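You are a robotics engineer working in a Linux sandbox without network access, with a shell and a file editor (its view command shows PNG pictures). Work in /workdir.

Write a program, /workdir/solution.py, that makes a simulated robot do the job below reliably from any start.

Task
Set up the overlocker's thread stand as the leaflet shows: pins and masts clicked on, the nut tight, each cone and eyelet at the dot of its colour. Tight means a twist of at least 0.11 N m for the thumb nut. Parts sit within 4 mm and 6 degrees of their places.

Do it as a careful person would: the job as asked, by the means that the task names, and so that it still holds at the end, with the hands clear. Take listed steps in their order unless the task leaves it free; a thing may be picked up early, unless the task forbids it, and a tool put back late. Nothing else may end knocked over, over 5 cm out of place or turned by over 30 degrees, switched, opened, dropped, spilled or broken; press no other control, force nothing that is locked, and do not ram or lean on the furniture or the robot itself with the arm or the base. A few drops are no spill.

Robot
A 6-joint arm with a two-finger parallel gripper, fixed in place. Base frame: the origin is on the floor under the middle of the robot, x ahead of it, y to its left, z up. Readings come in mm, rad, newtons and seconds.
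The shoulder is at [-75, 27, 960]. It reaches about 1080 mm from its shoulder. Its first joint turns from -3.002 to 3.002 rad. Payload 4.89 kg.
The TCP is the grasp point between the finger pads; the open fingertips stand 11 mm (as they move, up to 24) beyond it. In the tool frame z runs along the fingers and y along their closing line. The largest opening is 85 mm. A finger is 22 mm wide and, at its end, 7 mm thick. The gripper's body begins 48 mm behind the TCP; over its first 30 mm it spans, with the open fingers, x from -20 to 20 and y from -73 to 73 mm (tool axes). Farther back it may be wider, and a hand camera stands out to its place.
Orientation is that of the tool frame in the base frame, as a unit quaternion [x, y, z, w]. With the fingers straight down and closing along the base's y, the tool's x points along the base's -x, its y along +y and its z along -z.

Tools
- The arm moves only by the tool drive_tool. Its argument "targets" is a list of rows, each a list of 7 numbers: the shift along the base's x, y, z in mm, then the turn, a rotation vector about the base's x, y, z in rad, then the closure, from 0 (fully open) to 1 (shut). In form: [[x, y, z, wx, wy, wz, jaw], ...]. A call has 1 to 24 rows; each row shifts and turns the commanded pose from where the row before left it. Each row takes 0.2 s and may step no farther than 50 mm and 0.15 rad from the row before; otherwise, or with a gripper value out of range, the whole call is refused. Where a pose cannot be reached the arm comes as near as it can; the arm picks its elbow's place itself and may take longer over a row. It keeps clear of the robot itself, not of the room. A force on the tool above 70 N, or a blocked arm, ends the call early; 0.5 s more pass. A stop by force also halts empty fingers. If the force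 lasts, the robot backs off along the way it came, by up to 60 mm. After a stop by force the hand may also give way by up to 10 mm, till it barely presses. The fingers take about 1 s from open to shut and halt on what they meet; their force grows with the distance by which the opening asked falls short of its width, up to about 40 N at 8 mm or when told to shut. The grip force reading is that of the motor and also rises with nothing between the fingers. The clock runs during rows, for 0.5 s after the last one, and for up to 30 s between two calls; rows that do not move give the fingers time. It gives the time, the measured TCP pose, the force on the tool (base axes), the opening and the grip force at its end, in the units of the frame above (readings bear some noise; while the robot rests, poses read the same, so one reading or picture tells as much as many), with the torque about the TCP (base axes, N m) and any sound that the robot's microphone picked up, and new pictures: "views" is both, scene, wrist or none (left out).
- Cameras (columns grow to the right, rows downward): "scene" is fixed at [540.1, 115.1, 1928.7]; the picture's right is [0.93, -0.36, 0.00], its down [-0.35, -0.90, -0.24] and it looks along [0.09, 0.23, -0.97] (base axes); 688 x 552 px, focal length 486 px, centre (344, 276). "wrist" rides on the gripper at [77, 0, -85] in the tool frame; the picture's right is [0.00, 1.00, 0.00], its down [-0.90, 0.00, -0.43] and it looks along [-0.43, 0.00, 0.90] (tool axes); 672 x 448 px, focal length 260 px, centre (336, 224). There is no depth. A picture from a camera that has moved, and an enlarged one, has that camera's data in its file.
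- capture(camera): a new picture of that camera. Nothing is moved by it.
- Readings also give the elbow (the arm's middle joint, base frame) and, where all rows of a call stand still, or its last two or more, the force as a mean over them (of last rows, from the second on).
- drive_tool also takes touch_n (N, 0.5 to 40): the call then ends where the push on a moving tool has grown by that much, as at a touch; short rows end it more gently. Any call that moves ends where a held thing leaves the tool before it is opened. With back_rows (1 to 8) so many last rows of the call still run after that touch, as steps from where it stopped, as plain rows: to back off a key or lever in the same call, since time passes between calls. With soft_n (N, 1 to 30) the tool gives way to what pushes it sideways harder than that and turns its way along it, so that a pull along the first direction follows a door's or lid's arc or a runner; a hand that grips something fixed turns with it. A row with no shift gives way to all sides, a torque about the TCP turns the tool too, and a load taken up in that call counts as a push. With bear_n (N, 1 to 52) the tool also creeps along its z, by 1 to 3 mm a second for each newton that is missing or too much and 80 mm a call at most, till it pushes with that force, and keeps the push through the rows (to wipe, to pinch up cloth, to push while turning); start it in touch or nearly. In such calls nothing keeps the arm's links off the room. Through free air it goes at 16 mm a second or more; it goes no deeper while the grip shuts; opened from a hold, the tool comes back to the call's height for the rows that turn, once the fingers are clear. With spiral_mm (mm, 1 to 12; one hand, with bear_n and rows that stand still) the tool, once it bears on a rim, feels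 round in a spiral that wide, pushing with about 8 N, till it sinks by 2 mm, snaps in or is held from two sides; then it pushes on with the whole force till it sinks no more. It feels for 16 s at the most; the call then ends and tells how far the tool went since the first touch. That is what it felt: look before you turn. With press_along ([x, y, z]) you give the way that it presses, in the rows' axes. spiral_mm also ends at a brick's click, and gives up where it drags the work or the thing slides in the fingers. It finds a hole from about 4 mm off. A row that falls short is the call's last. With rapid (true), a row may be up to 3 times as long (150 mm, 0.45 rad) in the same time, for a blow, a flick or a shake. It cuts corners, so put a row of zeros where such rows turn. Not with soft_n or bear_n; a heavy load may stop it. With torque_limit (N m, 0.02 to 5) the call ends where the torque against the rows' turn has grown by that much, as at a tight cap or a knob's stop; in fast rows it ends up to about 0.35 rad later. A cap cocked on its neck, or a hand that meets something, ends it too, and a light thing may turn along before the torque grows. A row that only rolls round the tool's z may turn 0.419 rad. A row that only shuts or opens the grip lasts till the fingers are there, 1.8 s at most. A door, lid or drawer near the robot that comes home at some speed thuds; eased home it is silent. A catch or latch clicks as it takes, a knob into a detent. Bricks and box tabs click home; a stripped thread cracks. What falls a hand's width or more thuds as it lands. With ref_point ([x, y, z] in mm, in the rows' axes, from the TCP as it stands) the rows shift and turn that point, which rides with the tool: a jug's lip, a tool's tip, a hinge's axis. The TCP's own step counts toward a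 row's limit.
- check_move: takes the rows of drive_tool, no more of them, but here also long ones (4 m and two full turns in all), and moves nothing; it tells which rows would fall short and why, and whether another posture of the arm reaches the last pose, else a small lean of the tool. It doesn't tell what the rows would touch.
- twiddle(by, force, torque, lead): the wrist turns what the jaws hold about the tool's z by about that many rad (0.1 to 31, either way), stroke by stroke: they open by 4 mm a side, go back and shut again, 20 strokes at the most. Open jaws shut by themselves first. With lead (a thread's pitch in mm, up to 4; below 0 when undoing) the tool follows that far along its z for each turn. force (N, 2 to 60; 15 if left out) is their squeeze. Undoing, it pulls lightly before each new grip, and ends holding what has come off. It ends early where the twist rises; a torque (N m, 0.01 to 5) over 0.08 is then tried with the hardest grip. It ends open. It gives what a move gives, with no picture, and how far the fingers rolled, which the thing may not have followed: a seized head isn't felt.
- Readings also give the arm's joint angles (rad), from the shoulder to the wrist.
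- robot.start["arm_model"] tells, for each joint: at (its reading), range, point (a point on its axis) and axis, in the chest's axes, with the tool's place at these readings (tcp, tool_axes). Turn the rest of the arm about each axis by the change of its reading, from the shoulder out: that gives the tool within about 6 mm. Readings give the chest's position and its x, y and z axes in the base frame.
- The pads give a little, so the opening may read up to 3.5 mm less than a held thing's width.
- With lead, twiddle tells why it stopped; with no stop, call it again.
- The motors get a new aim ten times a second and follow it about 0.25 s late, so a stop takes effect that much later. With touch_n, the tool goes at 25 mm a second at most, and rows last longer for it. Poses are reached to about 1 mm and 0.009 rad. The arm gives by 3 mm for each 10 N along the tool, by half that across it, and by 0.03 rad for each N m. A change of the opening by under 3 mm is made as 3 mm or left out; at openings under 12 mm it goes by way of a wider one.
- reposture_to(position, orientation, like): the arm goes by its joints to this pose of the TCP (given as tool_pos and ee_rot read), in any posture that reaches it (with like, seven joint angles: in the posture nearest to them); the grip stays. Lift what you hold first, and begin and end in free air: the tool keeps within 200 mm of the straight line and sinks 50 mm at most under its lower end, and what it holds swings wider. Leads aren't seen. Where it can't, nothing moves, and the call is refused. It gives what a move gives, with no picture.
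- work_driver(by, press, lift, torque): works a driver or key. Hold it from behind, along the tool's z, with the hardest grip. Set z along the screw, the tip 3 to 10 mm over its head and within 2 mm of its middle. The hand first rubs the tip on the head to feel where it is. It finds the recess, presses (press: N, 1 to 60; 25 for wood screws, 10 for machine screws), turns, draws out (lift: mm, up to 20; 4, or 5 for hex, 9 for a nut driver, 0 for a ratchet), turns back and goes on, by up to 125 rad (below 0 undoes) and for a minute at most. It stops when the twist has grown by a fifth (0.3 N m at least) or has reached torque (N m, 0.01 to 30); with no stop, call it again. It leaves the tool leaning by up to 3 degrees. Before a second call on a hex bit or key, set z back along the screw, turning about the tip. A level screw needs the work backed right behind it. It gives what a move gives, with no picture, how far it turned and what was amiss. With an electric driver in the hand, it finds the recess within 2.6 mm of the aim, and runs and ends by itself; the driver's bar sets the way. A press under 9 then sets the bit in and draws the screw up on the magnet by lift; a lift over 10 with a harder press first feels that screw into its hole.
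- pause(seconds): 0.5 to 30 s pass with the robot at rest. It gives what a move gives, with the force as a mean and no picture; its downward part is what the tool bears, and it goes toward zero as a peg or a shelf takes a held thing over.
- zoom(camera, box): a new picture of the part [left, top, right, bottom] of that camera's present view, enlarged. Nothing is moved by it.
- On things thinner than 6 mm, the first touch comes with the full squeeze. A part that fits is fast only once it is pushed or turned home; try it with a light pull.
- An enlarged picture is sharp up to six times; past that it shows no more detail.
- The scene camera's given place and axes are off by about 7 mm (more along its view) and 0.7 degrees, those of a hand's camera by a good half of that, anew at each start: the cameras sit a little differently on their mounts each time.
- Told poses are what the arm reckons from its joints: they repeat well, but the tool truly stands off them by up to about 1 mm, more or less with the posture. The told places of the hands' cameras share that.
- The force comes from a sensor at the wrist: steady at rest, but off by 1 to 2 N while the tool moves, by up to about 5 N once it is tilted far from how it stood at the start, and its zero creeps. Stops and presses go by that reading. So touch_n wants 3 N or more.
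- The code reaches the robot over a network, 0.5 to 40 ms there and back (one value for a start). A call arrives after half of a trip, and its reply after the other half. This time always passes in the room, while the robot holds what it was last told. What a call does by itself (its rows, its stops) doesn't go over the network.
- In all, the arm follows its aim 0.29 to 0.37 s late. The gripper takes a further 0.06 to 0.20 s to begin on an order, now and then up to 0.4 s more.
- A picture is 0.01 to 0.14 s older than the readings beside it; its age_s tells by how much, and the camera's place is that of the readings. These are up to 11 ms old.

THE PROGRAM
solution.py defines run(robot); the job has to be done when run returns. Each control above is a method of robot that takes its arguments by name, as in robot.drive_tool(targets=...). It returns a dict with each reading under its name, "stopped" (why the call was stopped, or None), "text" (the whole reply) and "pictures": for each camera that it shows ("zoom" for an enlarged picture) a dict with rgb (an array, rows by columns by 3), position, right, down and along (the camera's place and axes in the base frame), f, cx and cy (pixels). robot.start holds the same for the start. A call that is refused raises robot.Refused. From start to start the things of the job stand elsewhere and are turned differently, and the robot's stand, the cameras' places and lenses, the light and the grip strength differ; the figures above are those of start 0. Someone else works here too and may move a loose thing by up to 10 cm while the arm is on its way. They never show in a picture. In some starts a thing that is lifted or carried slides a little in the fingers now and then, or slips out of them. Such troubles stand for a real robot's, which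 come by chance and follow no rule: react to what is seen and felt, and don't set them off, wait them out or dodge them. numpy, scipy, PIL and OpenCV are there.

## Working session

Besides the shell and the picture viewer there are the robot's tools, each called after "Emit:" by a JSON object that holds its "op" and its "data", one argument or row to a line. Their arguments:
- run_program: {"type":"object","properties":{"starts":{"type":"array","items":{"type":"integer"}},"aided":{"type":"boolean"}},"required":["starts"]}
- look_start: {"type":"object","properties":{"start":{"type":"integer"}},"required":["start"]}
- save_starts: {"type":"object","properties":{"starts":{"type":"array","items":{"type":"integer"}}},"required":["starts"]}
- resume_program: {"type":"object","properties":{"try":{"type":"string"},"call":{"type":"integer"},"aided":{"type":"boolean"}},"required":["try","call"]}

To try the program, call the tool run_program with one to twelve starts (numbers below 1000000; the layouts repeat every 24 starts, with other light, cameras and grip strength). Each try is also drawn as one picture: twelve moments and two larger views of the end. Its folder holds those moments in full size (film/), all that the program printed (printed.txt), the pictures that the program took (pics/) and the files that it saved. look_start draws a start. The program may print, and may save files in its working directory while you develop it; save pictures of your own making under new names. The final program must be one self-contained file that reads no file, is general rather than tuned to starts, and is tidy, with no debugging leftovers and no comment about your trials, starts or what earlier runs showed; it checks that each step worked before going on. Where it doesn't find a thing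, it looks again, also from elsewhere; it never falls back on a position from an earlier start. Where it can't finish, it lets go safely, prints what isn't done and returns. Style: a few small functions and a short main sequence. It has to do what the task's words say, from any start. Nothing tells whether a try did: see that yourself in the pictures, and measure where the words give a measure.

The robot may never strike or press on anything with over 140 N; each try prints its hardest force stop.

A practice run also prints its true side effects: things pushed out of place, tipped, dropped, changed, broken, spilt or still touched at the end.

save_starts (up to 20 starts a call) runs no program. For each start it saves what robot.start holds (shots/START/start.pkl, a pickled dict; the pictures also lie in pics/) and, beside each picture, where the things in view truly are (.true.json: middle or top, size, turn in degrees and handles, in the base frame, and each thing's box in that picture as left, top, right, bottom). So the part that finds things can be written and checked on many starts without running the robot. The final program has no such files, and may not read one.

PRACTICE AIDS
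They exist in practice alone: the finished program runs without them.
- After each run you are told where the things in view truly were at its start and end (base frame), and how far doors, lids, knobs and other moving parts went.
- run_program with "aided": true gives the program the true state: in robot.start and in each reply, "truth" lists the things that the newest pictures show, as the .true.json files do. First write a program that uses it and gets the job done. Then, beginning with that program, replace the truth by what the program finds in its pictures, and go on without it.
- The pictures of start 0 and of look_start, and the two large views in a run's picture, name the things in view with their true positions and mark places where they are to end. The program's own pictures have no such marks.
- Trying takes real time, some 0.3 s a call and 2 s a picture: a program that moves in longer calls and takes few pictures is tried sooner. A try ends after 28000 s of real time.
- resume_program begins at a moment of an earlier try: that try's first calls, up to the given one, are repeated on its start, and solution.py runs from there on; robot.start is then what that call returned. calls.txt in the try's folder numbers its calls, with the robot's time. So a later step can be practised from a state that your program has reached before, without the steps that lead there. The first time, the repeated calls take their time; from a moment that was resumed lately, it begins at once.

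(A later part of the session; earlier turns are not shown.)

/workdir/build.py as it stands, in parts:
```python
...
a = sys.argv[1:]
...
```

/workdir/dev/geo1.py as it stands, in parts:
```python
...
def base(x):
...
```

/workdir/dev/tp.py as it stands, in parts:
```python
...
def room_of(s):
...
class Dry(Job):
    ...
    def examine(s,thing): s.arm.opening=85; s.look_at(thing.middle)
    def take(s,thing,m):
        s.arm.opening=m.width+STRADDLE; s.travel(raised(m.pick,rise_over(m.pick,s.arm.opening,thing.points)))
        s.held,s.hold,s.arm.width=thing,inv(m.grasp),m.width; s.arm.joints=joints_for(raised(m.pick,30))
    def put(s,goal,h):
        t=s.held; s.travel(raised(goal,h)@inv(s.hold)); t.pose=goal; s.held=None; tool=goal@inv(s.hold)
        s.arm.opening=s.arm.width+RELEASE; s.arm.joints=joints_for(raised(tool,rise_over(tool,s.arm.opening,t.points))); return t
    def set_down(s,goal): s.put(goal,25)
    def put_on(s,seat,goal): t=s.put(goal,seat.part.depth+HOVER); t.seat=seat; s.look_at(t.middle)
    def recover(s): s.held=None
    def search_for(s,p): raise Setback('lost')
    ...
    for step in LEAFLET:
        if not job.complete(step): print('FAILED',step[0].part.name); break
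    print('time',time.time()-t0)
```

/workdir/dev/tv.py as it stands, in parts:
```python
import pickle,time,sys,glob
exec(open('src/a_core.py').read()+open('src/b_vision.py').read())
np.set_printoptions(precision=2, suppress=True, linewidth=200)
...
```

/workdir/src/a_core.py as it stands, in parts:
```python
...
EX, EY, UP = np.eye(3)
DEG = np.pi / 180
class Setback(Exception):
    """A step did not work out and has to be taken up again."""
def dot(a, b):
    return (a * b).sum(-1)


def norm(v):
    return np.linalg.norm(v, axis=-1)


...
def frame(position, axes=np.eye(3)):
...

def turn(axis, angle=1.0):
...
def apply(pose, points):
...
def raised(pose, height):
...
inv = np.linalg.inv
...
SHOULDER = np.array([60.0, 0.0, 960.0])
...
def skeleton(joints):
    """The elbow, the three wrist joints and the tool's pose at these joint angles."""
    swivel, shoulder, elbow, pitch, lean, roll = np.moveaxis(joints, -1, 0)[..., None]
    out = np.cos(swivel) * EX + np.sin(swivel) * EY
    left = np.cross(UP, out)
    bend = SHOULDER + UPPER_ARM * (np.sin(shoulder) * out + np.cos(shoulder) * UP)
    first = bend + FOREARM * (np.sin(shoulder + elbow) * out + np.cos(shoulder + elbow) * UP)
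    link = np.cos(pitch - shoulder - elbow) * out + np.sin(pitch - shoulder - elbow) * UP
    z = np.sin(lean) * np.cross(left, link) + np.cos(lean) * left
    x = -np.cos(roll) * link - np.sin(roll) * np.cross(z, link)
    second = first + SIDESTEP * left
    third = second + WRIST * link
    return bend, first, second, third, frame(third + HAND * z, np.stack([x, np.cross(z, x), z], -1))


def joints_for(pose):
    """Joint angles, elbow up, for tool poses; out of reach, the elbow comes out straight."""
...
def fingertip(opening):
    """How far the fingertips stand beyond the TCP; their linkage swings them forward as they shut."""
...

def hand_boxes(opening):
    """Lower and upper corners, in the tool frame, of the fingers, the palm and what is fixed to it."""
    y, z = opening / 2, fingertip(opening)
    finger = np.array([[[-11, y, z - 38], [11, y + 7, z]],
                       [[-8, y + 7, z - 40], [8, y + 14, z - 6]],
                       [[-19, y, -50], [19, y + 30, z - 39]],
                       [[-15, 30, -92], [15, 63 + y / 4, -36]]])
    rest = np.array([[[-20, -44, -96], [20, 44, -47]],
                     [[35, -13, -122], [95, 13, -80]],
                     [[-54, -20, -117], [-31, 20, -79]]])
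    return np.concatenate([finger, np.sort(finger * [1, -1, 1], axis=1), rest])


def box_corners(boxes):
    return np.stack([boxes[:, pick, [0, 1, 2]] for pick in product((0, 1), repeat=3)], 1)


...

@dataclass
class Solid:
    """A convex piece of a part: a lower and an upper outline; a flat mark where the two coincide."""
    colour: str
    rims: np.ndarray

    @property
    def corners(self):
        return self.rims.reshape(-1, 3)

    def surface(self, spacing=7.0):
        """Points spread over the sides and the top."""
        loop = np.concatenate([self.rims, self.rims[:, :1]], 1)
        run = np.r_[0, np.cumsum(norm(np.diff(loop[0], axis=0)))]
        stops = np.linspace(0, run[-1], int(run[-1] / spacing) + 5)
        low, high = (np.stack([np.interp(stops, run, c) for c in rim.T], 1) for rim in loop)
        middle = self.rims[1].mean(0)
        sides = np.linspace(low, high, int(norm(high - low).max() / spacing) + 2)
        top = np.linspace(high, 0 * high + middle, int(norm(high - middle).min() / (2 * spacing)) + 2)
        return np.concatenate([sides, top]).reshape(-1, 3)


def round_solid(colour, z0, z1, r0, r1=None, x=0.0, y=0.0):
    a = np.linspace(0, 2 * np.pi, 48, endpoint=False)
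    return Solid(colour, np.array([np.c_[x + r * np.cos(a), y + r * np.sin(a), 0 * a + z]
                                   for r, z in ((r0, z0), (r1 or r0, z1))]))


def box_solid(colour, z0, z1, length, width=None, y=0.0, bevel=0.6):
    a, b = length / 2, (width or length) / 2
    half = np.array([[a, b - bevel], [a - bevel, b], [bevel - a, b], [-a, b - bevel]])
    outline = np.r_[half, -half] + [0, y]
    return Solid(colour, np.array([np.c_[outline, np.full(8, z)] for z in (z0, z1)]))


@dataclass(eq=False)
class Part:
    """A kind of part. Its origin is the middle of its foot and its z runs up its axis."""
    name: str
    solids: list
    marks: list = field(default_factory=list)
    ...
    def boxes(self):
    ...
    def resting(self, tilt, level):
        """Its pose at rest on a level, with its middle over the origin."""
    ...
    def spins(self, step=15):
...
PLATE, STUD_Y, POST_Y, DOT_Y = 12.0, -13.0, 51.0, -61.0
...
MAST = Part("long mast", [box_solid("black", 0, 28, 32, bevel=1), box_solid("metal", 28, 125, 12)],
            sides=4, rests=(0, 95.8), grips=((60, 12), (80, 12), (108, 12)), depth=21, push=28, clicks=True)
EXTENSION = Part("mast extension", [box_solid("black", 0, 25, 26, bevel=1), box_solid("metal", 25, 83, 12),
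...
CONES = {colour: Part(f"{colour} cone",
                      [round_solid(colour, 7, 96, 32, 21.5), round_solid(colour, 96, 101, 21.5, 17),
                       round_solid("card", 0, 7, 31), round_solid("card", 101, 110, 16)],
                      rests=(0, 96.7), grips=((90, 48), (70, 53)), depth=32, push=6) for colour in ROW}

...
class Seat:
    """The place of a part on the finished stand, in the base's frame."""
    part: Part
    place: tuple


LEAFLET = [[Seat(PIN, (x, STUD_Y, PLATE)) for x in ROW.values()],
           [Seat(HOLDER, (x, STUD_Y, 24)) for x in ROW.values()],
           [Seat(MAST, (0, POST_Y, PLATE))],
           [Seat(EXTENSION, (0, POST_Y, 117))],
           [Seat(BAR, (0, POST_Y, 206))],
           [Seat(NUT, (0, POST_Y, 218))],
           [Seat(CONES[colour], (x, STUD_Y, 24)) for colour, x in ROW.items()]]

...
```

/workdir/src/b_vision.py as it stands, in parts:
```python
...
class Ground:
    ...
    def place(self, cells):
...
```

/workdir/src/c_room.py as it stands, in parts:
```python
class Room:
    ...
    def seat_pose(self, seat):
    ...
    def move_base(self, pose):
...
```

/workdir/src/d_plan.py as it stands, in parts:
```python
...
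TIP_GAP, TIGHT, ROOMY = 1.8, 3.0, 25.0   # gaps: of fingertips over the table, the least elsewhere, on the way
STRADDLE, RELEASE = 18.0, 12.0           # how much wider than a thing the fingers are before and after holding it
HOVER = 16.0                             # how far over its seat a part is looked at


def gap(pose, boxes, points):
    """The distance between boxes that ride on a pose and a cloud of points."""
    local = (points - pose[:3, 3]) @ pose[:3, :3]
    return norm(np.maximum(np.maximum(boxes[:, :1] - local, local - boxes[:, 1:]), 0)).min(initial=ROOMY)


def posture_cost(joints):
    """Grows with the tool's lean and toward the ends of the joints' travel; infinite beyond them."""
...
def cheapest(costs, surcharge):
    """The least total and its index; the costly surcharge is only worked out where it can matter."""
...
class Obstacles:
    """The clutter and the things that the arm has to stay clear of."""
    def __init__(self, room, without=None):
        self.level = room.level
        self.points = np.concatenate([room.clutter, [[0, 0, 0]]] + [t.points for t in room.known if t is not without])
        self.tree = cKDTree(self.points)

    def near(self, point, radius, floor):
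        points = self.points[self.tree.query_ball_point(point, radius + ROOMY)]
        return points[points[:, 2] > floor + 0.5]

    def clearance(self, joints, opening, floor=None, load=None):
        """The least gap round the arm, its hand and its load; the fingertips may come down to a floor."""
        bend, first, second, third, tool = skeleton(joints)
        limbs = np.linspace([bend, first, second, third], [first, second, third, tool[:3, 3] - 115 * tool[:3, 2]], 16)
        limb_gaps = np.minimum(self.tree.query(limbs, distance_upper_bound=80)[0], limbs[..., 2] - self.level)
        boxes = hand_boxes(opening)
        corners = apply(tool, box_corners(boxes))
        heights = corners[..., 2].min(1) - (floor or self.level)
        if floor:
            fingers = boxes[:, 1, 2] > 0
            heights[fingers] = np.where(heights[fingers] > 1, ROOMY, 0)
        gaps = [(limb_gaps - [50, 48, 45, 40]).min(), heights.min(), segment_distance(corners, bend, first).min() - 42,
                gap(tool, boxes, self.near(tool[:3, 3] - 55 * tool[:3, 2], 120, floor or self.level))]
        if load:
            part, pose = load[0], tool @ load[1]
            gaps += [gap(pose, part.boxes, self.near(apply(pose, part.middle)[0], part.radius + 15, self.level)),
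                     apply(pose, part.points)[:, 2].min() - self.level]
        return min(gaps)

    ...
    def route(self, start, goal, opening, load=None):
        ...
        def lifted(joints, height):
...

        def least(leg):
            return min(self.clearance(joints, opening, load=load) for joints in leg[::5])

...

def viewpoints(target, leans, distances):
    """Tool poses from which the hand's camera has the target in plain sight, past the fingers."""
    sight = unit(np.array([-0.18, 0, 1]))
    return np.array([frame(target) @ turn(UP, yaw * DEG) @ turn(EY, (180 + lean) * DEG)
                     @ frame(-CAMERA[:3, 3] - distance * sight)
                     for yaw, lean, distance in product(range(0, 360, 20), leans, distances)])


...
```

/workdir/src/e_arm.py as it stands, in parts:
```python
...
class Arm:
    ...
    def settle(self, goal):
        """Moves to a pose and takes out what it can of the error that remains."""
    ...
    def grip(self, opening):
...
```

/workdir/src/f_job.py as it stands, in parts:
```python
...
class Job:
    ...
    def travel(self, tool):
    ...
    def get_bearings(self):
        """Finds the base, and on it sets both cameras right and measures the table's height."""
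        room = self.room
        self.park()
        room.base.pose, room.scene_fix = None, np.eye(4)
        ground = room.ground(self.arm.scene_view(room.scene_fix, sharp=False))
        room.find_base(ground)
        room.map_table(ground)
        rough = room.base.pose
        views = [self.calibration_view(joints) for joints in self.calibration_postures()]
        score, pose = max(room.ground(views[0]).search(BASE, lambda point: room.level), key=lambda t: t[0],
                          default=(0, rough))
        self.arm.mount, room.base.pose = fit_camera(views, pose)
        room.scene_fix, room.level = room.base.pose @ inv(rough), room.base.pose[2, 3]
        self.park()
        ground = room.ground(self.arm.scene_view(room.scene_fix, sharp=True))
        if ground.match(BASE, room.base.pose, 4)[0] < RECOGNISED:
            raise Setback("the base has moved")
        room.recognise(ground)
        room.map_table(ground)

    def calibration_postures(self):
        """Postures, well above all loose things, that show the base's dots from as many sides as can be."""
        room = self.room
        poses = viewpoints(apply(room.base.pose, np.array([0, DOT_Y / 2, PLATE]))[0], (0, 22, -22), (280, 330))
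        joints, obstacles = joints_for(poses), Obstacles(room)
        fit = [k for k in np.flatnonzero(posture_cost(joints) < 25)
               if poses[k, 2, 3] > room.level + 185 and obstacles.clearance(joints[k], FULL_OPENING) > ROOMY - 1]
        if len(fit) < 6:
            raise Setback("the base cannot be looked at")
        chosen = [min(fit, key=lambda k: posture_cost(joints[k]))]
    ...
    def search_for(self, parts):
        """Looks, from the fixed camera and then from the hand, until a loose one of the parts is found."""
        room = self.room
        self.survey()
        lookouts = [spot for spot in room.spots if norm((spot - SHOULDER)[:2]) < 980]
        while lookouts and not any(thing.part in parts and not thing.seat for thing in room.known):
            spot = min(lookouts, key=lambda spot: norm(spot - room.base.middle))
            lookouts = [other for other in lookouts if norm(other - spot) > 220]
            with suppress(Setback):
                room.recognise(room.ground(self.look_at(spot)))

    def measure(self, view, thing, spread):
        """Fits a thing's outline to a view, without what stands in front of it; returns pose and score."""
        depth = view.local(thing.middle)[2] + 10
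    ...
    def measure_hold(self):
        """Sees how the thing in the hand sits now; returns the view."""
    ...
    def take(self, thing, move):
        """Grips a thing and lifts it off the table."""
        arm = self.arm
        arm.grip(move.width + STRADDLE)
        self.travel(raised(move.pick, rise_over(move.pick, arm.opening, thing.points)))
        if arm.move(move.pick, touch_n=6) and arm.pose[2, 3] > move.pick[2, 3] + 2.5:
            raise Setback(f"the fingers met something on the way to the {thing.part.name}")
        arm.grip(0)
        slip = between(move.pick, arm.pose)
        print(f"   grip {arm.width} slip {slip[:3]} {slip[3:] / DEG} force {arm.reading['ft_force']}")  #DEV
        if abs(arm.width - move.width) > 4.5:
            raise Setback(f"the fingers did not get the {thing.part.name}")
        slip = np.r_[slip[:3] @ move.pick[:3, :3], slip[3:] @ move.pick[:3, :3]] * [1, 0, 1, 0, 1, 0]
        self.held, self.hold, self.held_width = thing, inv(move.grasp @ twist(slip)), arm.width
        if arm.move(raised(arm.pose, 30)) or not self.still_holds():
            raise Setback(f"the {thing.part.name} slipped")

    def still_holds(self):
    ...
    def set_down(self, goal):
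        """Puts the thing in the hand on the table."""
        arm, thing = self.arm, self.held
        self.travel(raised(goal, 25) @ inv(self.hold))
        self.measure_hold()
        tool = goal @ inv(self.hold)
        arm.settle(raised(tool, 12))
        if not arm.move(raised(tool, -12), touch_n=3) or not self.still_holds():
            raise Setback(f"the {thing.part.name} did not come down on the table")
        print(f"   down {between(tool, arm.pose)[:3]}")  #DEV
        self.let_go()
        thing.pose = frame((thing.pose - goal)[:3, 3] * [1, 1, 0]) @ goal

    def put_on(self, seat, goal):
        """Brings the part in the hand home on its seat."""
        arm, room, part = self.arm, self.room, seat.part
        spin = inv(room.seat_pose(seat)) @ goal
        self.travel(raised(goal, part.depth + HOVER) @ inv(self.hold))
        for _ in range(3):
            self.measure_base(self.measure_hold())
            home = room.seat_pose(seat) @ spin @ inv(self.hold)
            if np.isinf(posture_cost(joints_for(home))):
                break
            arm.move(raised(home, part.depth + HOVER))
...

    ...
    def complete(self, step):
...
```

```bash
cd /workdir && python3 - <<'EOF'
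s=open('src/d_plan.py').read()
i=s.index("@dataclass\nclass Move:")
s=s[:i]+'''@dataclass
class Move:
    """How a thing is taken and where it is put."""
    cost: float
    pick: np.ndarray      # the tool's pose as it takes the thing
    grasp: np.ndarray     # the tool's pose in the thing's frame
    width: float
    askew: float          # how much wider the thing may be for not lying square to the fingers
    goal: np.ndarray = None
    seat: Seat = None


@dataclass
class Goals:
    """Poses in which a thing may be put, each with a cost."""
    poses: np.ndarray
    costs: np.ndarray
    depth: float = 0.0
    lean: float = MOST_LEAN


def rise_over(tool, opening, points):
    """How far the tool has to go up for its fingertips to be above these points."""
    return points[:, 2].max() - apply(tool, box_corners(hand_boxes(opening)))[..., 2].min() + 14


def grasps(thing, skews, rolls):
    """Ways to take a thing off the table, with the hand square to it but for a skew and a roll in degrees."""
    part, floor = thing.part, thing.points[:, 2].min()
    sides = turn(UP, np.array([0, np.pi])) if part.sides == 1 else [np.eye(4)]
    poses = [pose for pose in thing.pose @ part.spins() if abs(pose[2, 1]) < 0.12]
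    for (rank, (height, width)), side, pose, skew, roll in product(enumerate(part.grips), sides, poses, skews, rolls):
        station, askew = frame([0, 0, height]) @ side, 0.5 * (abs(skew) + abs(roll))
        pivot, tip = frame((pose @ station)[:3, 3]), fingertip(width)
        squared = pivot @ turn(UP, skew * DEG) @ inv(pivot) @ pose @ turn(UP, roll * DEG)
        depth = pivot[2, 3] - floor - TIP_GAP - np.sin(abs(roll) * DEG) * ((width + askew + STRADDLE) / 2 + 7)
        for pitched in station @ turn(EY, np.arange(0, 360, 5) * DEG):
            up = (squared @ pitched)[2, :3]
            if up[2] < -np.cos(MOST_LEAN * DEG) and depth > 3:
                centre, lowest = np.array([0, 0, tip - 16]), np.array([-11 * np.clip(6 * up[0], -1, 1), 0, tip])
                grasp = pitched @ frame(max(1 - depth / dot(centre - lowest, up), 0) * (centre - lowest) - centre)
                yield Move(6 * rank + 5 * askew, squared @ grasp, grasp, width, askew)


def best_goal(obstacles, part, grasp, width, goals):
    """The cost and the pose of the goal to which a part, so grasped, is best brought."""
    tools = goals.poses @ grasp
    costs = goals.costs + posture_cost(joints_for(tools))
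    costs[(tools[:, 2, 2] > -np.cos((goals.lean + 1) * DEG)) | (abs(tools[:, 2, 1]) > 0.12)] = np.inf

    def crowding(k):
        points = apply(goals.poses[k], part.points)
        rise = max(rise_over(tools[k], width, points), goals.depth + HOVER)
        return obstacles.crowding(tools[k], (width, width + RELEASE), rise, points[:, 2].min())

    cost, k = cheapest(costs, crowding)
    return cost, None if k is None else goals.poses[k]


def plan_move(room, thing, goals, skews=(0,), rolls=(0,)):
    """The best way to take a thing to one of the goals, or None."""
    part, obstacles, points = thing.part, Obstacles(room, without=thing), thing.points
    moves, endings = list(grasps(thing, skews, rolls)), {}

    def ending(move):
        key = move.grasp.round(1).tobytes()
        if key not in endings:
            fits = all(gap(move.grasp, hand_boxes(move.width + spare), part.points) > 1 for spare in (5, STRADDLE))
            endings[key] = best_goal(obstacles, part, move.grasp, move.width, goals) if fits else (np.inf, None)
        return endings[key]

    def surcharge(k):
        move = moves[k]
        opening = move.width + move.askew + STRADDLE
        if np.isinf(ending(move)[0]) or gap(move.pick, hand_boxes(opening), points) < 1:
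            return np.inf
        rise = rise_over(move.pick, opening, points)
        return ending(move)[0] + obstacles.crowding(move.pick, (move.width, opening), rise, points[:, 2].min())

    picks = np.array([move.pick for move in moves]).reshape(-1, 4, 4)
    cost, k = cheapest([move.cost for move in moves] + posture_cost(joints_for(picks)), surcharge)
    return None if k is None else replace(moves[k], cost=cost, goal=ending(moves[k])[1])


def free_spots(room, thing, tilt):
    """Goals at which a thing can rest with room round it and within easy reach."""
    rest = thing.part.resting(tilt, 0)
    spots = room.spots * [1, 1, 0] + room.level * UP
    spare = cKDTree(Obstacles(room, without=thing).points[:, :2]).query(spots[:, :2])[0]
    spare -= norm(apply(rest, thing.part.points)[:, :2]).max()
    costs = (norm(spots - thing.middle) / 20 + np.maximum(75 - spare, 0)
             + np.maximum(abs(norm((spots - SHOULDER)[:, :2]) - 620) - 90, 0) / 4)
    costs[spare < 25] = np.inf
    chosen = []
    while len(chosen) < 8 and np.isfinite(costs.min()):
        chosen.append((spots[costs.argmin()], costs.min()))
        costs[norm(spots - chosen[-1][0]) < 60] = np.inf
    if not chosen:
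        raise Setback("the table has no free spot")
    sides = turn(UP, np.array([0, np.pi] if tilt % 180 else [0.0]))
    turns = (turn(UP, np.arange(0, 360, 20) * DEG)[:, None] @ rest @ sides).reshape(-1, 4, 4)
    return Goals(np.concatenate([frame(spot) @ turns for spot, _ in chosen]),
                 np.repeat([cost for _, cost in chosen], len(turns)))


def plan(room, thing, seat):
    """The next move of a thing: to its seat, else upright within easy reach, else to lie where it can be stood up."""
    part = thing.part
    poses = room.seat_pose(seat) @ part.spins()
    move = thing.upright and plan_move(room, thing, Goals(poses, np.zeros(len(poses)), part.depth, part.lean))
    if move:
        return replace(move, seat=seat)
    move = plan_move(room, thing, free_spots(room, thing, 0))
    if (not move or move.cost > 140) and not thing.upright and len(part.rests) > 1:
        goals = free_spots(room, thing, part.rests[1])
        goals.costs += 140
        move = (plan_move(room, thing, goals) or move
                or plan_move(room, thing, goals, (0, -12, 12, -24, 24), (0, -10, 10, -20, 20)))
    return move and replace(move, cost=move.cost + 200)


'''
s=s.replace('HOVER = 16.0  ','MOST_LEAN = 75.0                         # degrees from straight down\nHOVER = 16.0  ')
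open('src/d_plan.py','w').write(s)
s=open('src/a_core.py').read()
s=s.replace("grips=((60, 12), (80, 12), (108, 12))","grips=((60, 12), (80, 12), (108, 12), (14, 32))")
open('src/a_core.py','w').write(s)
s=open('src/f_job.py').read()
i=s.index("        room = self.room\n        pairs ="); j=s.index("    def recover(")
s=s[:i]+'''        room = self.room
        outward = (room.base.pose[:3, 3] - SHOULDER) @ room.base.pose[:3, 0]
        loose = [thing for thing in room.known if not thing.seat and any(thing.part is seat.part for seat in seats)]
        if not loose:
            return self.search_for([seat.part for seat in seats])

        def seat_for(thing):
            return max((seat for seat in seats if seat.part is thing.part), key=lambda seat: seat.place[0] * outward)

        def effort(thing):
            move = plan(room, thing, seat_for(thing))
            return 300 * thing.setbacks + (move.cost if move else 1000) - np.sign(outward) * seat_for(thing).place[0]

        thing = min(loose, key=effort) if len(loose) > 1 else loose[0]
        thing.setbacks += 1
        self.examine(thing)
        move = plan(room, thing, seat_for(thing))
        if not move:
            raise Setback(f"there is no way to take the {thing.part.name}")
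        print(f"   plan {thing.part.name} cost {move.cost:.0f} w {move.width} askew {move.askew} up {move.goal[2, 2]:.0f} lean {np.degrees(np.arccos(-move.pick[2, 2])):.0f}->{np.degrees(np.arccos(-(move.goal @ move.grasp)[2, 2])):.0f} q {joints_for(move.pick)} -> {joints_for(move.goal @ move.grasp)}")  #DEV
        self.take(thing, move)
        if move.seat:
            self.put_on(move.seat, move.goal)
        else:
            self.set_down(move.goal)
        thing.setbacks -= 1

'''+s[j:]
s=s.replace("arm.grip(move.width + STRADDLE)","arm.grip(move.width + move.askew + STRADDLE)")
s=s.replace("if abs(arm.width - move.width) > 4.5:","if not -4.5 < arm.width - move.width < 4.5 + move.askew:")
s=s.replace('''        self.measure_hold()
        tool = goal @ inv(self.hold)
        arm.settle(raised(tool, 12))
        if not arm.move(raised(tool, -12), touch_n=3) or not self.still_holds():''','''        with suppress(Setback):
            self.measure_hold()
        tool = goal @ inv(self.hold)
        arm.move(raised(tool, 25))
        if not arm.move(raised(tool, -15), touch_n=3) or not self.still_holds():''')
open('src/f_job.py','w').write(s)
EOF
sed -i 's/s.arm.opening=m.width+STRADDLE/s.arm.opening=m.width+m.askew+STRADDLE/' dev/tp.py
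time python3 dev/tp.py 1 2>&1 | cut -c1-170;  python3 dev/tp.py 2 3 8 9 11 2>&1 | grep -v found | awk '!/plan/ || $0 ~ /cost ([4-9][0-9]|1[0-9][0-9]|29[0-9]|[3-9][0-9][0-9]) /' | cut -c1-170
```

```text
== start 1 2292 1084
   plan spool pin cost 264 w 8 askew 0.0 up 1 lean 49->50 q [ 1.37  0.94  1.59  2.89  2.36 -2.06] -> [1.12 0.84 2.02 3.73 1.63 0.05]
   plan spool pin cost 0 w 8 askew 0.0 up 1 lean 0->0 q [1.1  0.74 1.51 2.25 1.57 0.05] -> [ 0.62  1.16  0.63  1.79  1.57 -0.09]
   plan spool pin cost 276 w 8 askew 0.0 up 1 lean 39->60 q [1.09 0.79 1.51 1.86 2.1  2.32] -> [0.72 0.87 1.44 1.62 0.71 0.74]
   plan spool pin cost 0 w 8 askew 0.0 up 1 lean 0->0 q [1.04 0.67 1.63 2.3  1.57 0.08] -> [0.53 1.09 0.78 1.87 1.57 0.08]
   plan spool pin cost 296 w 8 askew 0.0 up 1 lean 29->70 q [0.88 0.82 1.4  1.94 1.98 2.2 ] -> [0.57 1.29 0.59 0.67 1.37 0.08]
   plan spool pin cost 0 w 8 askew 0.0 up 1 lean 0->0 q [0.66 0.56 1.85 2.4  1.57 0.05] -> [ 0.44  1.04  0.88  1.92  1.57 -0.01]
   plan spool pin cost 344 w 8 askew 0.0 up -0 lean 2->2 q [0.84 0.7  1.66 2.36 1.6  1.37] -> [0.86 0.64 1.78 2.45 1.57 0.16]
   plan spool pin cost 341 w 8 askew 0.0 up -0 lean 2->2 q [0.86 0.64 1.78 2.45 1.57 0.16] -> [0.86 0.64 1.78 2.45 1.57 0.16]
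   plan spool pin cost 341 w 8 askew 0.0 up -0 lean 2->2 q [0.86 0.64 1.78 2.45 1.57 0.16] -> [0.86 0.64 1.78 2.45 1.57 0.16]
   plan spool pin cost 341 w 8 askew 0.0 up -0 lean 2->2 q [0.86 0.64 1.78 2.45 1.57 0.16] -> [0.86 0.64 1.78 2.45 1.57 0.16]
   plan spool pin cost 341 w 8 askew 0.0 up -0 lean 2->2 q [0.86 0.64 1.78 2.45 1.57 0.16] -> [0.86 0.64 1.78 2.45 1.57 0.16]
   plan spool pin cost 341 w 8 askew 0.0 up -0 lean 2->2 q [0.86 0.64 1.78 2.45 1.57 0.16] -> [0.86 0.64 1.78 2.45 1.57 0.16]
   plan spool pin cost 341 w 8 askew 0.0 up -0 lean 2->2 q [0.86 0.64 1.78 2.45 1.57 0.16] -> [0.86 0.64 1.78 2.45 1.57 0.16]
   plan spool pin cost 341 w 8 askew 0.0 up -0 lean 2->2 q [0.86 0.64 1.78 2.45 1.57 0.16] -> [0.86 0.64 1.78 2.45 1.57 0.16]
   plan spool pin cost 341 w 8 askew 0.0 up -0 lean 2->2 q [0.86 0.64 1.78 2.45 1.57 0.16] -> [0.86 0.64 1.78 2.45 1.57 0.16]
   plan spool pin cost 341 w 8 askew 0.0 up -0 lean 2->2 q [0.86 0.64 1.78 2.45 1.57 0.16] -> [0.86 0.64 1.78 2.45 1.57 0.16]
   plan spool pin cost 341 w 8 askew 0.0 up -0 lean 2->2 q [0.86 0.64 1.78 2.45 1.57 0.16] -> [0.86 0.64 1.78 2.45 1.57 0.16]
   plan spool pin cost 341 w 8 askew 0.0 up -0 lean 2->2 q [0.86 0.64 1.78 2.45 1.57 0.16] -> [0.86 0.64 1.78 2.45 1.57 0.16]
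FAILED spool pin
time 62.56044149398804
Still running in the background as job /tmp/bash_jobs.1000/d688f76b5f06 (pid 1960).
real	1m3.208s
user	1m3.066s
sys	0m0.106s
```

```bash
cd /workdir && kill -- -$(cat /tmp/bash_jobs.1000/d688f76b5f06/pid); python3 - <<'EOF'
s=open('src/d_plan.py').read()
s=s.replace('''        if np.isinf(ending(move)[0]) or gap(move.pick, hand_boxes(opening), points) < 1:
            return np.inf
        rise = rise_over(move.pick, opening, points)
        return ending(move)[0] + obstacles.crowding(move.pick, (move.width, opening), rise, points[:, 2].min())
''','''        if gap(move.pick, hand_boxes(opening), points) < 1:
            return np.inf
        rise = rise_over(move.pick, opening, points)
        cost = obstacles.crowding(move.pick, (move.width, opening), rise, points[:, 2].min())
        return cost if np.isinf(cost) else cost + ending(move)[0]
''')
i=s.index("def plan(room")
s=s[:i]+'''def places_to_lay(room, thing):
    """Goals at which a thing lies so that a leaning hand has room to stand it up from there."""
    goals, obstacles = free_spots(room, thing, thing.part.rests[1]), Obstacles(room, without=thing)
    for k, pose in enumerate(goals.poses):
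        heading = np.arctan2(pose[1, 2], pose[0, 2])
        tool = frame(apply(pose, thing.part.middle)[0] + 15 * UP) @ turn(UP, heading) @ turn(EY, 230 * DEG)
        joints = joints_for(tool)
        roomy = np.isfinite(posture_cost(joints)) and obstacles.clearance(joints, 40, room.level) > 12
        goals.costs[k] += 140 if roomy else np.inf
    return goals


def plan(room, thing, seat):
    """The next move of a thing: to its seat, else upright within easy reach, else to lie where it can be stood up."""
    part = thing.part
    poses = room.seat_pose(seat) @ part.spins()
    move = thing.upright and plan_move(room, thing, Goals(poses, np.zeros(len(poses)), part.depth, part.lean))
    if move:
        return replace(move, seat=seat)
    move = plan_move(room, thing, free_spots(room, thing, 0))
    if (not move or move.cost > 160) and not thing.upright:
        goals = places_to_lay(room, thing)
        moves = filter(None, [move, plan_move(room, thing, goals)])
        move = min(moves, key=lambda move: move.cost, default=None)
        move = move or plan_move(room, thing, goals, (0, -12, 12, -24, 24), (0, -10, 10, -20, 20))
    return move and replace(move, cost=move.cost + 200)


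'''
open('src/d_plan.py','w').write(s)
s=open('src/a_core.py').read()
s=s.replace("np.cross(","cross(")
s=s.replace('''def norm(v):
    return np.linalg.norm(v, axis=-1)
''','''def cross(a, b):
    return a[..., [1, 2, 0]] * b[..., [2, 0, 1]] - a[..., [2, 0, 1]] * b[..., [1, 2, 0]]


def norm(v):
    return np.sqrt(dot(v, v))
''')
s=s.replace("def hand_boxes(opening):","@cache\ndef hand_boxes(opening):")
s=s.replace('''    return np.stack([boxes[:, pick, [0, 1, 2]] for pick in product((0, 1), repeat=3)], 1)''','''    return boxes[:, list(product((0, 1), repeat=3)), [0, 1, 2]]''')
open('src/a_core.py','w').write(s)
EOF
timeout 200 python3 -m cProfile -s cumtime dev/tp.py 1 2>&1 | cut -c1-170 | head -60
```

```text
== start 1 2292 1084
   plan spool pin cost 264 w 8 askew 0.0 up 1 lean 49->50 q [ 1.37  0.94  1.59  2.89  2.36 -2.06] -> [1.12 0.84 2.02 3.73 1.63 0.05]
   plan spool pin cost 0 w 8 askew 0.0 up 1 lean 0->0 q [1.1  0.74 1.51 2.25 1.57 0.05] -> [ 0.62  1.16  0.63  1.79  1.57 -0.09]
   plan spool pin cost 276 w 8 askew 0.0 up 1 lean 39->60 q [1.09 0.79 1.51 1.86 2.1  2.32] -> [0.72 0.87 1.44 1.62 0.71 0.74]
   plan spool pin cost 0 w 8 askew 0.0 up 1 lean 0->0 q [1.04 0.67 1.63 2.3  1.57 0.08] -> [0.53 1.09 0.78 1.87 1.57 0.08]
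   plan spool pin cost 296 w 8 askew 0.0 up 1 lean 29->70 q [0.88 0.82 1.4  1.94 1.98 2.2 ] -> [0.57 1.29 0.59 0.67 1.37 0.08]
   plan spool pin cost 0 w 8 askew 0.0 up 1 lean 0->0 q [0.66 0.56 1.85 2.4  1.57 0.05] -> [ 0.44  1.04  0.88  1.92  1.57 -0.01]
Trying again: there is no way to take the spool pin.
Trying again: there is no way to take the spool pin.
Trying again: there is no way to take the spool pin.
Trying again: there is no way to take the spool pin.
Trying again: there is no way to take the spool pin.
Trying again: there is no way to take the spool pin.
Trying again: there is no way to take the spool pin.
Trying again: there is no way to take the spool pin.
Trying again: there is no way to take the spool pin.
Trying again: there is no way to take the spool pin.
Trying again: there is no way to take the spool pin.
Trying again: there is no way to take the spool pin.
FAILED spool pin
time 58.72859215736389
         16767424 function calls (16685769 primitive calls) in 59.249 seconds

   Ordered by: cumulative time

   ncalls  tottime  percall  cumtime  percall filename:lineno(function)
    517/1    0.026    0.000   59.260   59.260 {built-in method builtins.exec}
        1    0.000    0.000   59.260   59.260 tp.py:1(<module>)
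        1    0.000    0.000   58.729   58.729 <string>:1354(complete)
       18    0.001    0.000   58.728    3.263 <string>:1308(advance)
       36    0.015    0.000   56.117    1.559 <string>:920(plan)
       72    0.009    0.000   51.545    0.716 <string>:861(plan_move)
  4470/93    0.080    0.000   50.284    0.541 <string>:715(cheapest)
    16536    0.114    0.000   50.197    0.003 <string>:873(surcharge)
    21870    0.295    0.000   44.413    0.002 <string>:756(crowding)
    61047    4.706    0.000   42.981    0.001 <string>:737(clearance)
146609/85609    0.072    0.000   27.059    0.000 {built-in method builtins.min}
       18    0.000    0.000   24.846    1.380 <string>:1319(effort)
    89146   13.905    0.000   24.800    0.000 <string>:701(gap)
   550520    0.976    0.000   11.384    0.000 <string>:26(dot)
   214138    0.998    0.000   11.245    0.000 <string>:34(norm)
  1285581   11.235    0.000   11.235    0.000 {method 'reduce' of 'numpy.ufunc' objects}
     9290    0.043    0.000   10.491    0.001 <string>:866(ending)
   582056    0.220    0.000   10.481    0.000 {method 'sum' of 'numpy.ndarray' objects}
   582056    0.134    0.000   10.261    0.000 _methods.py:49(_sum)
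     4377    0.103    0.000    9.322    0.002 <string>:846(best_goal)
    92717    3.653    0.000    9.062    0.000 <string>:90(skeleton)
     6774    0.025    0.000    7.306    0.001 <string>:852(crowding)
    63435    5.469    0.000    5.574    0.000 <string>:733(near)
    31536    0.634    0.000    4.579    0.000 <string>:707(posture_cost)
       18    0.061    0.003    4.358    0.242 <string>:908(places_to_lay)
   465548    4.152    0.000    4.152    0.000 <string>:30(cross)
    31560    1.329    0.000    3.960    0.000 <string>:105(joints_for)
       33    0.001    0.000    2.311    0.070 <string>:1079(travel_to_joints)
       33    0.003    0.000    2.232    0.068 <string>:768(route)
      300    0.000    0.000    2.173    0.007 <string>:775(least)
     5201    0.007    0.000    2.171    0.000 <string>:776(<genexpr>)
    61047    0.635    0.000    1.643    0.000 <string>:73(segment_distance)
    83277    1.050    0.000    1.632    0.000 function_base.py:26(linspace)
       12    0.000    0.000    1.557    0.130 <string>:1084(travel)
```

```bash
cd /workdir && python3 - <<'EOF'
s=open('src/d_plan.py').read()
s=s.replace("+ 15 * UP) @ turn(UP, heading)","+ 22 * UP) @ turn(UP, heading)")
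s=s.replace('''    """The distance between boxes that ride on a pose and a cloud of points."""
    local = (points - pose[:3, 3]) @ pose[:3, :3]
    return norm(np.maximum(np.maximum(boxes[:, :1] - local, local - boxes[:, 1:]), 0)).min(initial=ROOMY)
''','''    """The distance, up to ROOMY, between boxes that ride on a pose and a cloud of points."""
    local = pose[:3, :3].T @ points.T - (pose[:3, 3] @ pose[:3, :3])[:, None]
    low, high = boxes[:, 0, :, None], boxes[:, 1, :, None]
    local = local[:, ((local > low.min(0) - ROOMY) & (local < high.max(0) + ROOMY)).all(0)]
    outside = np.maximum(np.maximum(low - local, local - high), 0)
    return np.sqrt((outside ** 2).sum(1).min(initial=ROOMY ** 2))
''')
s=s.replace('''    def near(self, point, radius, floor):
        points = self.points[self.tree.query_ball_point(point, radius + ROOMY)]
        return points[points[:, 2] > floor + 0.5]

''','')
s=s.replace('''        self.tree = cKDTree(self.points)
''','''        self.tree = cKDTree(self.points)
        self.above = cache(lambda floor: self.points[self.points[:, 2] > floor + 0.5])
''')
s=s.replace("gap(tool, boxes, self.near(tool[:3, 3] - 55 * tool[:3, 2], 120, floor or self.level))]","gap(tool, boxes, self.above(round(floor or self.level, 1)))]")
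s=s.replace('''            gaps += [gap(pose, part.boxes, self.near(apply(pose, part.middle)[0], part.radius + 15, self.level)),
                     apply(pose, part.points)[:, 2].min() - self.level]''','''            gaps += [gap(pose, part.boxes, self.points), apply(pose, part.points)[:, 2].min() - self.level]''')
open('src/d_plan.py','w').write(s)
s=open('src/a_core.py').read()
s=s.replace("    return (a * b).sum(-1)",'    return np.einsum("...k,...k", a, b)')
open('src/a_core.py','w').write(s)
EOF
timeout 100 python3 dev/tp.py 1 2>&1 | cut -c1-170 | uniq | head -40; timeout 400 python3 dev/tp.py 2 3 8 9 11 2>&1 | grep -v found | awk '!/plan/ || $0 ~ /cost ([4-9][0-9]|1[0-9][0-9]|29[0-9]|[3-9][0-9][0-9]) /' | cut -c1-170 | uniq
```

```text
== start 2 2460 966
   plan spool pin cost 303 w 8 askew 0.0 up 1 lean 24->75 q [ 1.02  1.28  0.44  1.31  1.47 -2.91] -> [0.74 0.9  1.49 1.34 0.55 0.46]
   plan long mast cost 420 w 12 askew 6.0 up -0 lean 26->26 q [0.18 1.36 0.48 2.26 1.74 0.35] -> [0.34 0.86 1.54 2.84 1.72 0.31]
   route h=500 spare=-1 ends=[23.   20.42]
   route h=500 spare=-1 ends=[20.39 23.  ]
   plan mast extension cost 83 w 12 askew 0.0 up 1 lean 50->50 q [-0.02  1.03  1.4   3.17  1.05 -0.51] -> [ 0.52  0.68  1.78  3.3   1.34 -0.2 ]
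   plan guide bar cost 41 w 20 askew 0.0 up 1 lean 0->0 q [ 0.1   0.66  1.74  2.4   1.57 -2.01] -> [ 0.59  0.75  0.97  1.72  1.57 -0.23]
Trying again: the arm finds no clear way.
FAILED yellow cone
time 94.72813558578491
== start 3 2388 1008
   plan spool pin cost 347 w 8 askew 0.0 up -0 lean 2->2 q [ 0.94  0.84  1.39  2.24  1.59 -2.13] -> [1.03 0.78 1.49 2.24 1.56 0.33]
   route h=500 spare=-2 ends=[23.   19.72]
   route h=500 spare=-1 ends=[19.56 23.  ]
   plan mast extension cost 82 w 12 askew 0.0 up 1 lean 50->50 q [-0.05  1.02  1.46  3.28  1.17 -0.37] -> [ 0.62  0.78  1.56  3.21  1.42 -0.13]
   plan guide bar cost 41 w 20 askew 0.0 up 1 lean 0->0 q [ 0.53  0.5   2.06  2.55  1.57 -1.87] -> [ 0.66  0.96  0.58  1.54  1.57 -0.16]

Trying again: the arm finds no clear way.
FAILED yellow cone
time 119.62631177902222
== start 8 2280 1086
   plan spool pin cost 345 w 8 askew 0.0 up -0 lean 2->2 q [-0.34  0.69  1.67  2.36  1.6   1.75] -> [-0.27  0.66  1.75  2.43  1.56 -0.26]
   plan mast extension cost 83 w 12 askew 0.0 up 1 lean 50->50 q [-1.47  0.81  2.02  3.57  1.05 -0.5 ] -> [-0.92  0.55  2.05  3.47  1.49 -0.06]
   plan guide bar cost 42 w 20 askew 0.0 up 1 lean 0->0 q [-1.44  0.35  2.34  2.68  1.57  1.  ] -> [-0.89  0.51  1.36  1.87  1.57 -1.64]
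Trying again: the arm finds no clear way.
```

```bash
cd /workdir && python3 - <<'EOF'
s=open('src/d_plan.py').read()
s=s.replace('''def gap(pose, boxes, points):
    """The distance, up to ROOMY, between boxes that ride on a pose and a cloud of points."""
    local = pose[:3, :3].T @ points.T - (pose[:3, 3] @ pose[:3, :3])[:, None]
''','''def gap(pose, boxes, points, rounded=False):
    """The distance, up to ROOMY, between a cloud of points and boxes, or cylinders, that ride on a pose."""
    local = pose[:3, :3].T @ points.T - (pose[:3, 3] @ pose[:3, :3])[:, None]
    if rounded:
        local[0], local[1] = np.sqrt(local[0] ** 2 + local[1] ** 2), 0
''')
s=s.replace('''            gaps += [gap(pose, part.boxes, self.points), apply(pose, part.points)[:, 2].min() - self.level]''','''            gaps += [gap(pose, part.boxes, self.points, rounded=not part.sides),
                     apply(pose, part.points)[:, 2].min() - self.level]''')
i=s.index("        def least(leg):"); j=s.index("def viewpoints")
s=s[:i]+'''        clearance = cache(lambda *joints: self.clearance(np.array(joints), opening, load=load))
        ends = [0.7 * min(clearance(*joints), ROOMY) for joints in (start, goal)]
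        best = -np.inf, None, None
        for height in (0, 90, 130, 170, 220, 280, 340, 420):
            stops = [start, lifted(start, height), lifted(goal, height), goal]
            legs = [np.linspace(a, b, 5 * int(abs(b - a) @ [35, 35, 25, 14, 12, 5] + 1) + 1) for a, b in pairwise(stops)]
            least = np.array([min(clearance(*joints) for joints in leg[::5]) for leg in legs])
            spare = min(least - [ends[0], min(ends) if height == 0 and len(legs[1]) < 25 else ROOMY - 2, ends[1]])
            best = max(best, (spare - height / 200, least.min(), legs), key=lambda t: t[0])
            if spare >= 0:
                return legs
        print(f"   route spare={best[0]:.0f} least {best[1]:.0f} ends={np.array(ends)}")  #DEV
        if best[1] < min(TIGHT, ends[0]):
            raise Setback("the arm finds no clear way")
        return best[2]


'''+s[j:]
open('src/d_plan.py','w').write(s)
s=open('src/a_core.py').read()
s=s.replace('''    part: Part
    place: tuple
''','''    part: Part
    place: tuple
    entry: tuple = (0, 0, 0)   # from which side the part has to come in
''')
s=s.replace("Seat(CONES[colour], (x, STUD_Y, 24)) for","Seat(CONES[colour], (x, STUD_Y, 24), entry=(0, -40, 30)) for")
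s=s.replace("grips=((90, 48), (70, 53)), depth=32","grips=((90, 48), (70, 53)), depth=54")
open('src/a_core.py','w').write(s)
s=open('src/f_job.py').read()
s=s.replace('''        self.travel(raised(goal, part.depth + HOVER) @ inv(self.hold))
''','''        hover = raised(goal, part.depth + HOVER) @ inv(self.hold)
        self.travel(frame(room.base.pose[:3, :3] @ seat.entry) @ hover)
        arm.move(hover)
''')
open('src/f_job.py','w').write(s)
s=open('dev/tp.py').read()
s=s.replace("t=s.put(goal,seat.part.depth+HOVER);","t=s.put(goal,seat.part.depth+HOVER,s.room.base.pose[:3,:3]@seat.entry);").replace("def put(s,goal,h):","def put(s,goal,h,e=(0,0,0)):").replace("s.travel(raised(goal,h)@inv(s.hold))","s.travel(frame(e)@raised(goal,h)@inv(s.hold))")
s=s.replace("def recover(s): s.held=None","def recover(s): raise SystemExit")
s=s.replace("        if not job.complete(step): print('FAILED',step[0].part.name); break","        try: job.complete(step)\n        except SystemExit: print('FAILED'); break")
open('dev/tp.py','w').write(s)
EOF
(timeout 300 python3 -u dev/tp.py 1 2>&1 | cut -c1-170 | tail -22 > /tmp/o1) & timeout 400 python3 -u dev/tp.py 2 3 8 9 11 2>&1 | grep -v found | awk '!/plan/ || $0 ~ /cost ([4-9][0-9]|1[0-9][0-9]|29[0-9]|[3-9][0-9][0-9]) /' | grep -v "extension cost 8\|bar cost 4" | cut -c1-170 | uniq; wait; cat /tmp/o1
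```

```text
== start 2 2460 966
   plan spool pin cost 303 w 8 askew 0.0 up 1 lean 24->75 q [ 1.02  1.28  0.44  1.31  1.47 -2.91] -> [0.74 0.9  1.49 1.34 0.55 0.46]
   plan long mast cost 420 w 12 askew 6.0 up -0 lean 26->26 q [0.18 1.36 0.48 2.26 1.74 0.35] -> [0.34 0.86 1.54 2.84 1.72 0.31]
   route spare=-1 least 22 ends=[17.5  15.69]
   route spare=-1 least 22 ends=[15.67 17.5 ]
time 32.5858211517334
== start 3 2388 1008
   plan spool pin cost 347 w 8 askew 0.0 up -0 lean 2->2 q [ 0.94  0.84  1.39  2.24  1.59 -2.13] -> [1.03 0.78 1.49 2.24 1.56 0.33]
   route spare=-3 least 21 ends=[17.5 15.2]
   route spare=-1 least 22 ends=[15.09 17.5 ]
time 42.7445809841156
== start 8 2280 1086
   plan spool pin cost 345 w 8 askew 0.0 up -0 lean 2->2 q [-0.34  0.69  1.67  2.36  1.6   1.75] -> [-0.27  0.66  1.75  2.43  1.56 -0.26]
<string>:1332: RuntimeWarning: invalid value encountered in arccos
time 43.55520224571228
== start 9 2292 1051
   plan spool pin cost 344 w 8 askew 0.0 up -0 lean 2->2 q [ 0.81  0.57  1.92  2.52  1.57 -0.02] -> [ 0.67  0.54  1.98  2.55  1.57 -0.02]
time 38.954073429107666
survey 23.46591329574585
== start 11 2268 1096
   plan spool pin cost 290 w 8 askew 0.0 up 1 lean 29->70 q [ 0.64  0.58  1.98  2.47  1.08 -1.75] -> [ 1.09  1.2   0.78  0.78  1.86 -0.11]
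   plan long mast cost 380 w 12 askew 0.0 up -0 lean 9->9 q [0.09 1.08 0.93 2.12 1.68 0.75] -> [0.88 0.47 2.19 2.82 1.6  0.18]
time 38.46387267112732
   plan long mast cost 533 w 32 askew 17.0 up -0 lean 40->39 q [0.19 1.55 0.2  2.42 1.81 0.57] -> [0.21 0.84 1.71 3.02 2.09 0.79]
   plan long mast cost 261 w 12 askew 0.0 up 1 lean 46->50 q [-0.14  1.28  0.5   1.06  1.18  0.41] -> [0.04 0.81 1.99 3.67 1.6  0.02]
   plan long mast cost 6 w 12 askew 0.0 up 1 lean 0->0 q [0.03 0.7  1.45 2.15 1.57 0.03] -> [0.49 0.85 1.13 1.98 1.57 0.04]
   plan mast extension cost 83 w 12 askew 0.0 up 1 lean 50->50 q [-0.14  1.23  0.93  2.81  0.95 -0.65] -> [0.5  0.69 1.75 3.31 1.61 0.03]
   plan guide bar cost 42 w 20 askew 0.0 up 1 lean 0->0 q [0.35 0.71 1.64 2.35 1.57 1.16] -> [0.49 0.75 0.96 1.71 1.57 1.61]
   plan thumb nut cost 7 w 26 askew 0.0 up 1 lean 0->0 q [-0.14  1.1   0.84  1.95  1.57  0.12] -> [0.49 0.75 0.94 1.69 1.57 0.04]
   plan blue cone cost 206 w 48 askew 0.0 up 1 lean 0->0 q [ 1.    0.89  1.07  1.96  1.57 -0.05] -> [ 1.01  0.67  1.48  2.15  1.57 -0.04]
   plan blue cone cost 203 w 48 askew 0.0 up 1 lean 0->0 q [ 1.01  0.67  1.48  2.15  1.57 -0.04] -> [ 1.01  0.67  1.48  2.15  1.57 -0.04]
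   plan blue cone cost 203 w 48 askew 0.0 up 1 lean 0->0 q [ 1.01  0.67  1.48  2.15  1.57 -0.04] -> [ 1.01  0.67  1.48  2.15  1.57 -0.04]
   plan blue cone cost 203 w 48 askew 0.0 up 1 lean 0->0 q [ 1.01  0.67  1.48  2.15  1.57 -0.04] -> [ 1.01  0.67  1.48  2.15  1.57 -0.04]
   plan blue cone cost 203 w 48 askew 0.0 up 1 lean 0->0 q [ 1.01  0.67  1.48  2.15  1.57 -0.04] -> [ 1.01  0.67  1.48  2.15  1.57 -0.04]
   plan blue cone cost 203 w 48 askew 0.0 up 1 lean 0->0 q [ 1.01  0.67  1.48  2.15  1.57 -0.04] -> [ 1.01  0.67  1.48  2.15  1.57 -0.04]
   plan blue cone cost 203 w 48 askew 0.0 up 1 lean 0->0 q [ 1.01  0.67  1.48  2.15  1.57 -0.04] -> [ 1.01  0.67  1.48  2.15  1.57 -0.04]
   plan blue cone cost 203 w 48 askew 0.0 up 1 lean 0->0 q [ 1.01  0.67  1.48  2.15  1.57 -0.04] -> [ 1.01  0.67  1.48  2.15  1.57 -0.04]
   plan blue cone cost 203 w 48 askew 0.0 up 1 lean 0->0 q [ 1.01  0.67  1.48  2.15  1.57 -0.04] -> [ 1.01  0.67  1.48  2.15  1.57 -0.04]
   plan blue cone cost 203 w 48 askew 0.0 up 1 lean 0->0 q [ 1.01  0.67  1.48  2.15  1.57 -0.04] -> [ 1.01  0.67  1.48  2.15  1.57 -0.04]
   plan blue cone cost 203 w 48 askew 0.0 up 1 lean 0->0 q [ 1.01  0.67  1.48  2.15  1.57 -0.04] -> [ 1.01  0.67  1.48  2.15  1.57 -0.04]
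   plan blue cone cost 203 w 48 askew 0.0 up 1 lean 0->0 q [ 1.01  0.67  1.48  2.15  1.57 -0.04] -> [ 1.01  0.67  1.48  2.15  1.57 -0.04]
   plan blue cone cost 203 w 48 askew 0.0 up 1 lean 0->0 q [ 1.01  0.67  1.48  2.15  1.57 -0.04] -> [ 1.01  0.67  1.48  2.15  1.57 -0.04]
   plan blue cone cost 203 w 48 askew 0.0 up 1 lean 0->0 q [ 1.01  0.67  1.48  2.15  1.57 -0.04] -> [ 1.01  0.67  1.48  2.15  1.57 -0.04]
   plan blue cone cost 203 w 48 askew 0.0 up 1 lean 0->0 q [ 1.01  0.67  1.48  2.15  1.57 -0.04] -> [ 1.01  0.67  1.48  2.15  1.57 -0.04]
   plan blue cone cost 203 w 48 askew 0.0 up 1 lean 0->0 q [ 1.01  0.67  1.48  2.15  1.57 -0.04] -> [ 1.01  0.67  1.48  2.15  1.57 -0.04]
```

```bash
cd /workdir && cat > dev/t3.py <<'EOF'
import sys; sys.path.insert(0,'dev')
from tp import *
r=room_of(1); seats=[x for st in LEAFLET for x in st]
for t,s in zip(r.things,seats):
    if t.part not in CONES.values(): t.seat=s
r.move_base(r.base.pose); print(r.base.pose)
seat=seats[-1]; t=r.things[-1]; P=r.seat_pose(seat); print(P[:3,3],norm((P[:3,3]-SHOULDER)[:2]))
ob=Obstacles(r,t); out=[]
for h,w in t.part.grips:
  for pitch in range(-45,46,5):
    for yaw in range(0,360,15):
        G=frame([0,0,h])@turn(EY,(180+pitch)*DEG)@frame([0,0,16-fingertip(w)])
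        T=P@turn(UP,yaw*DEG)@G; q=joints_for(raised(T,np.linspace(0,70,5)))
        if np.isfinite(posture_cost(q)).all(): out.append((min(ob.clearance(x,w+12,764) for x in q),h,pitch,yaw,q[:,2].min(),gap(G,hand_boxes(w+5),t.part.points)))
print(len(out))
for o in sorted(out,reverse=True)[:12]: print(np.array(o))
EOF
python3 dev/t3.py | cut -c1-150
```

```text
[[ -0.44  -0.9    0.   728.88]
 [  0.9   -0.44   0.   507.87]
 [  0.     0.     1.   740.  ]
 [  0.     0.     0.     1.  ]]
[689.56 618.83 764.  ] 882.7809995582684
502
[  1.73  90.     0.   240.     0.4    2.58]
[  1.73  70.     5.   240.     0.24   2.66]
[  1.62  90.     0.   135.     0.4    2.58]
[  0.    90.    45.   195.     0.41   2.58]
[ 0.   90.   45.   45.    0.96  2.58]
[ 0.   90.   45.   30.    0.71  2.58]
[  0.    90.    40.   195.     0.43   2.58]
[ 0.   90.   40.   45.    0.93  2.58]
[ 0.   90.   40.   30.    0.69  2.58]
[ 0.   90.   40.   15.    0.19  2.58]
[  0.    90.    35.   195.     0.44   2.58]
[ 0.   90.   35.   30.    0.67  2.58]
```

```bash
cd /workdir && python3 build.py dev stop 4
```

```text
1426 lines
```

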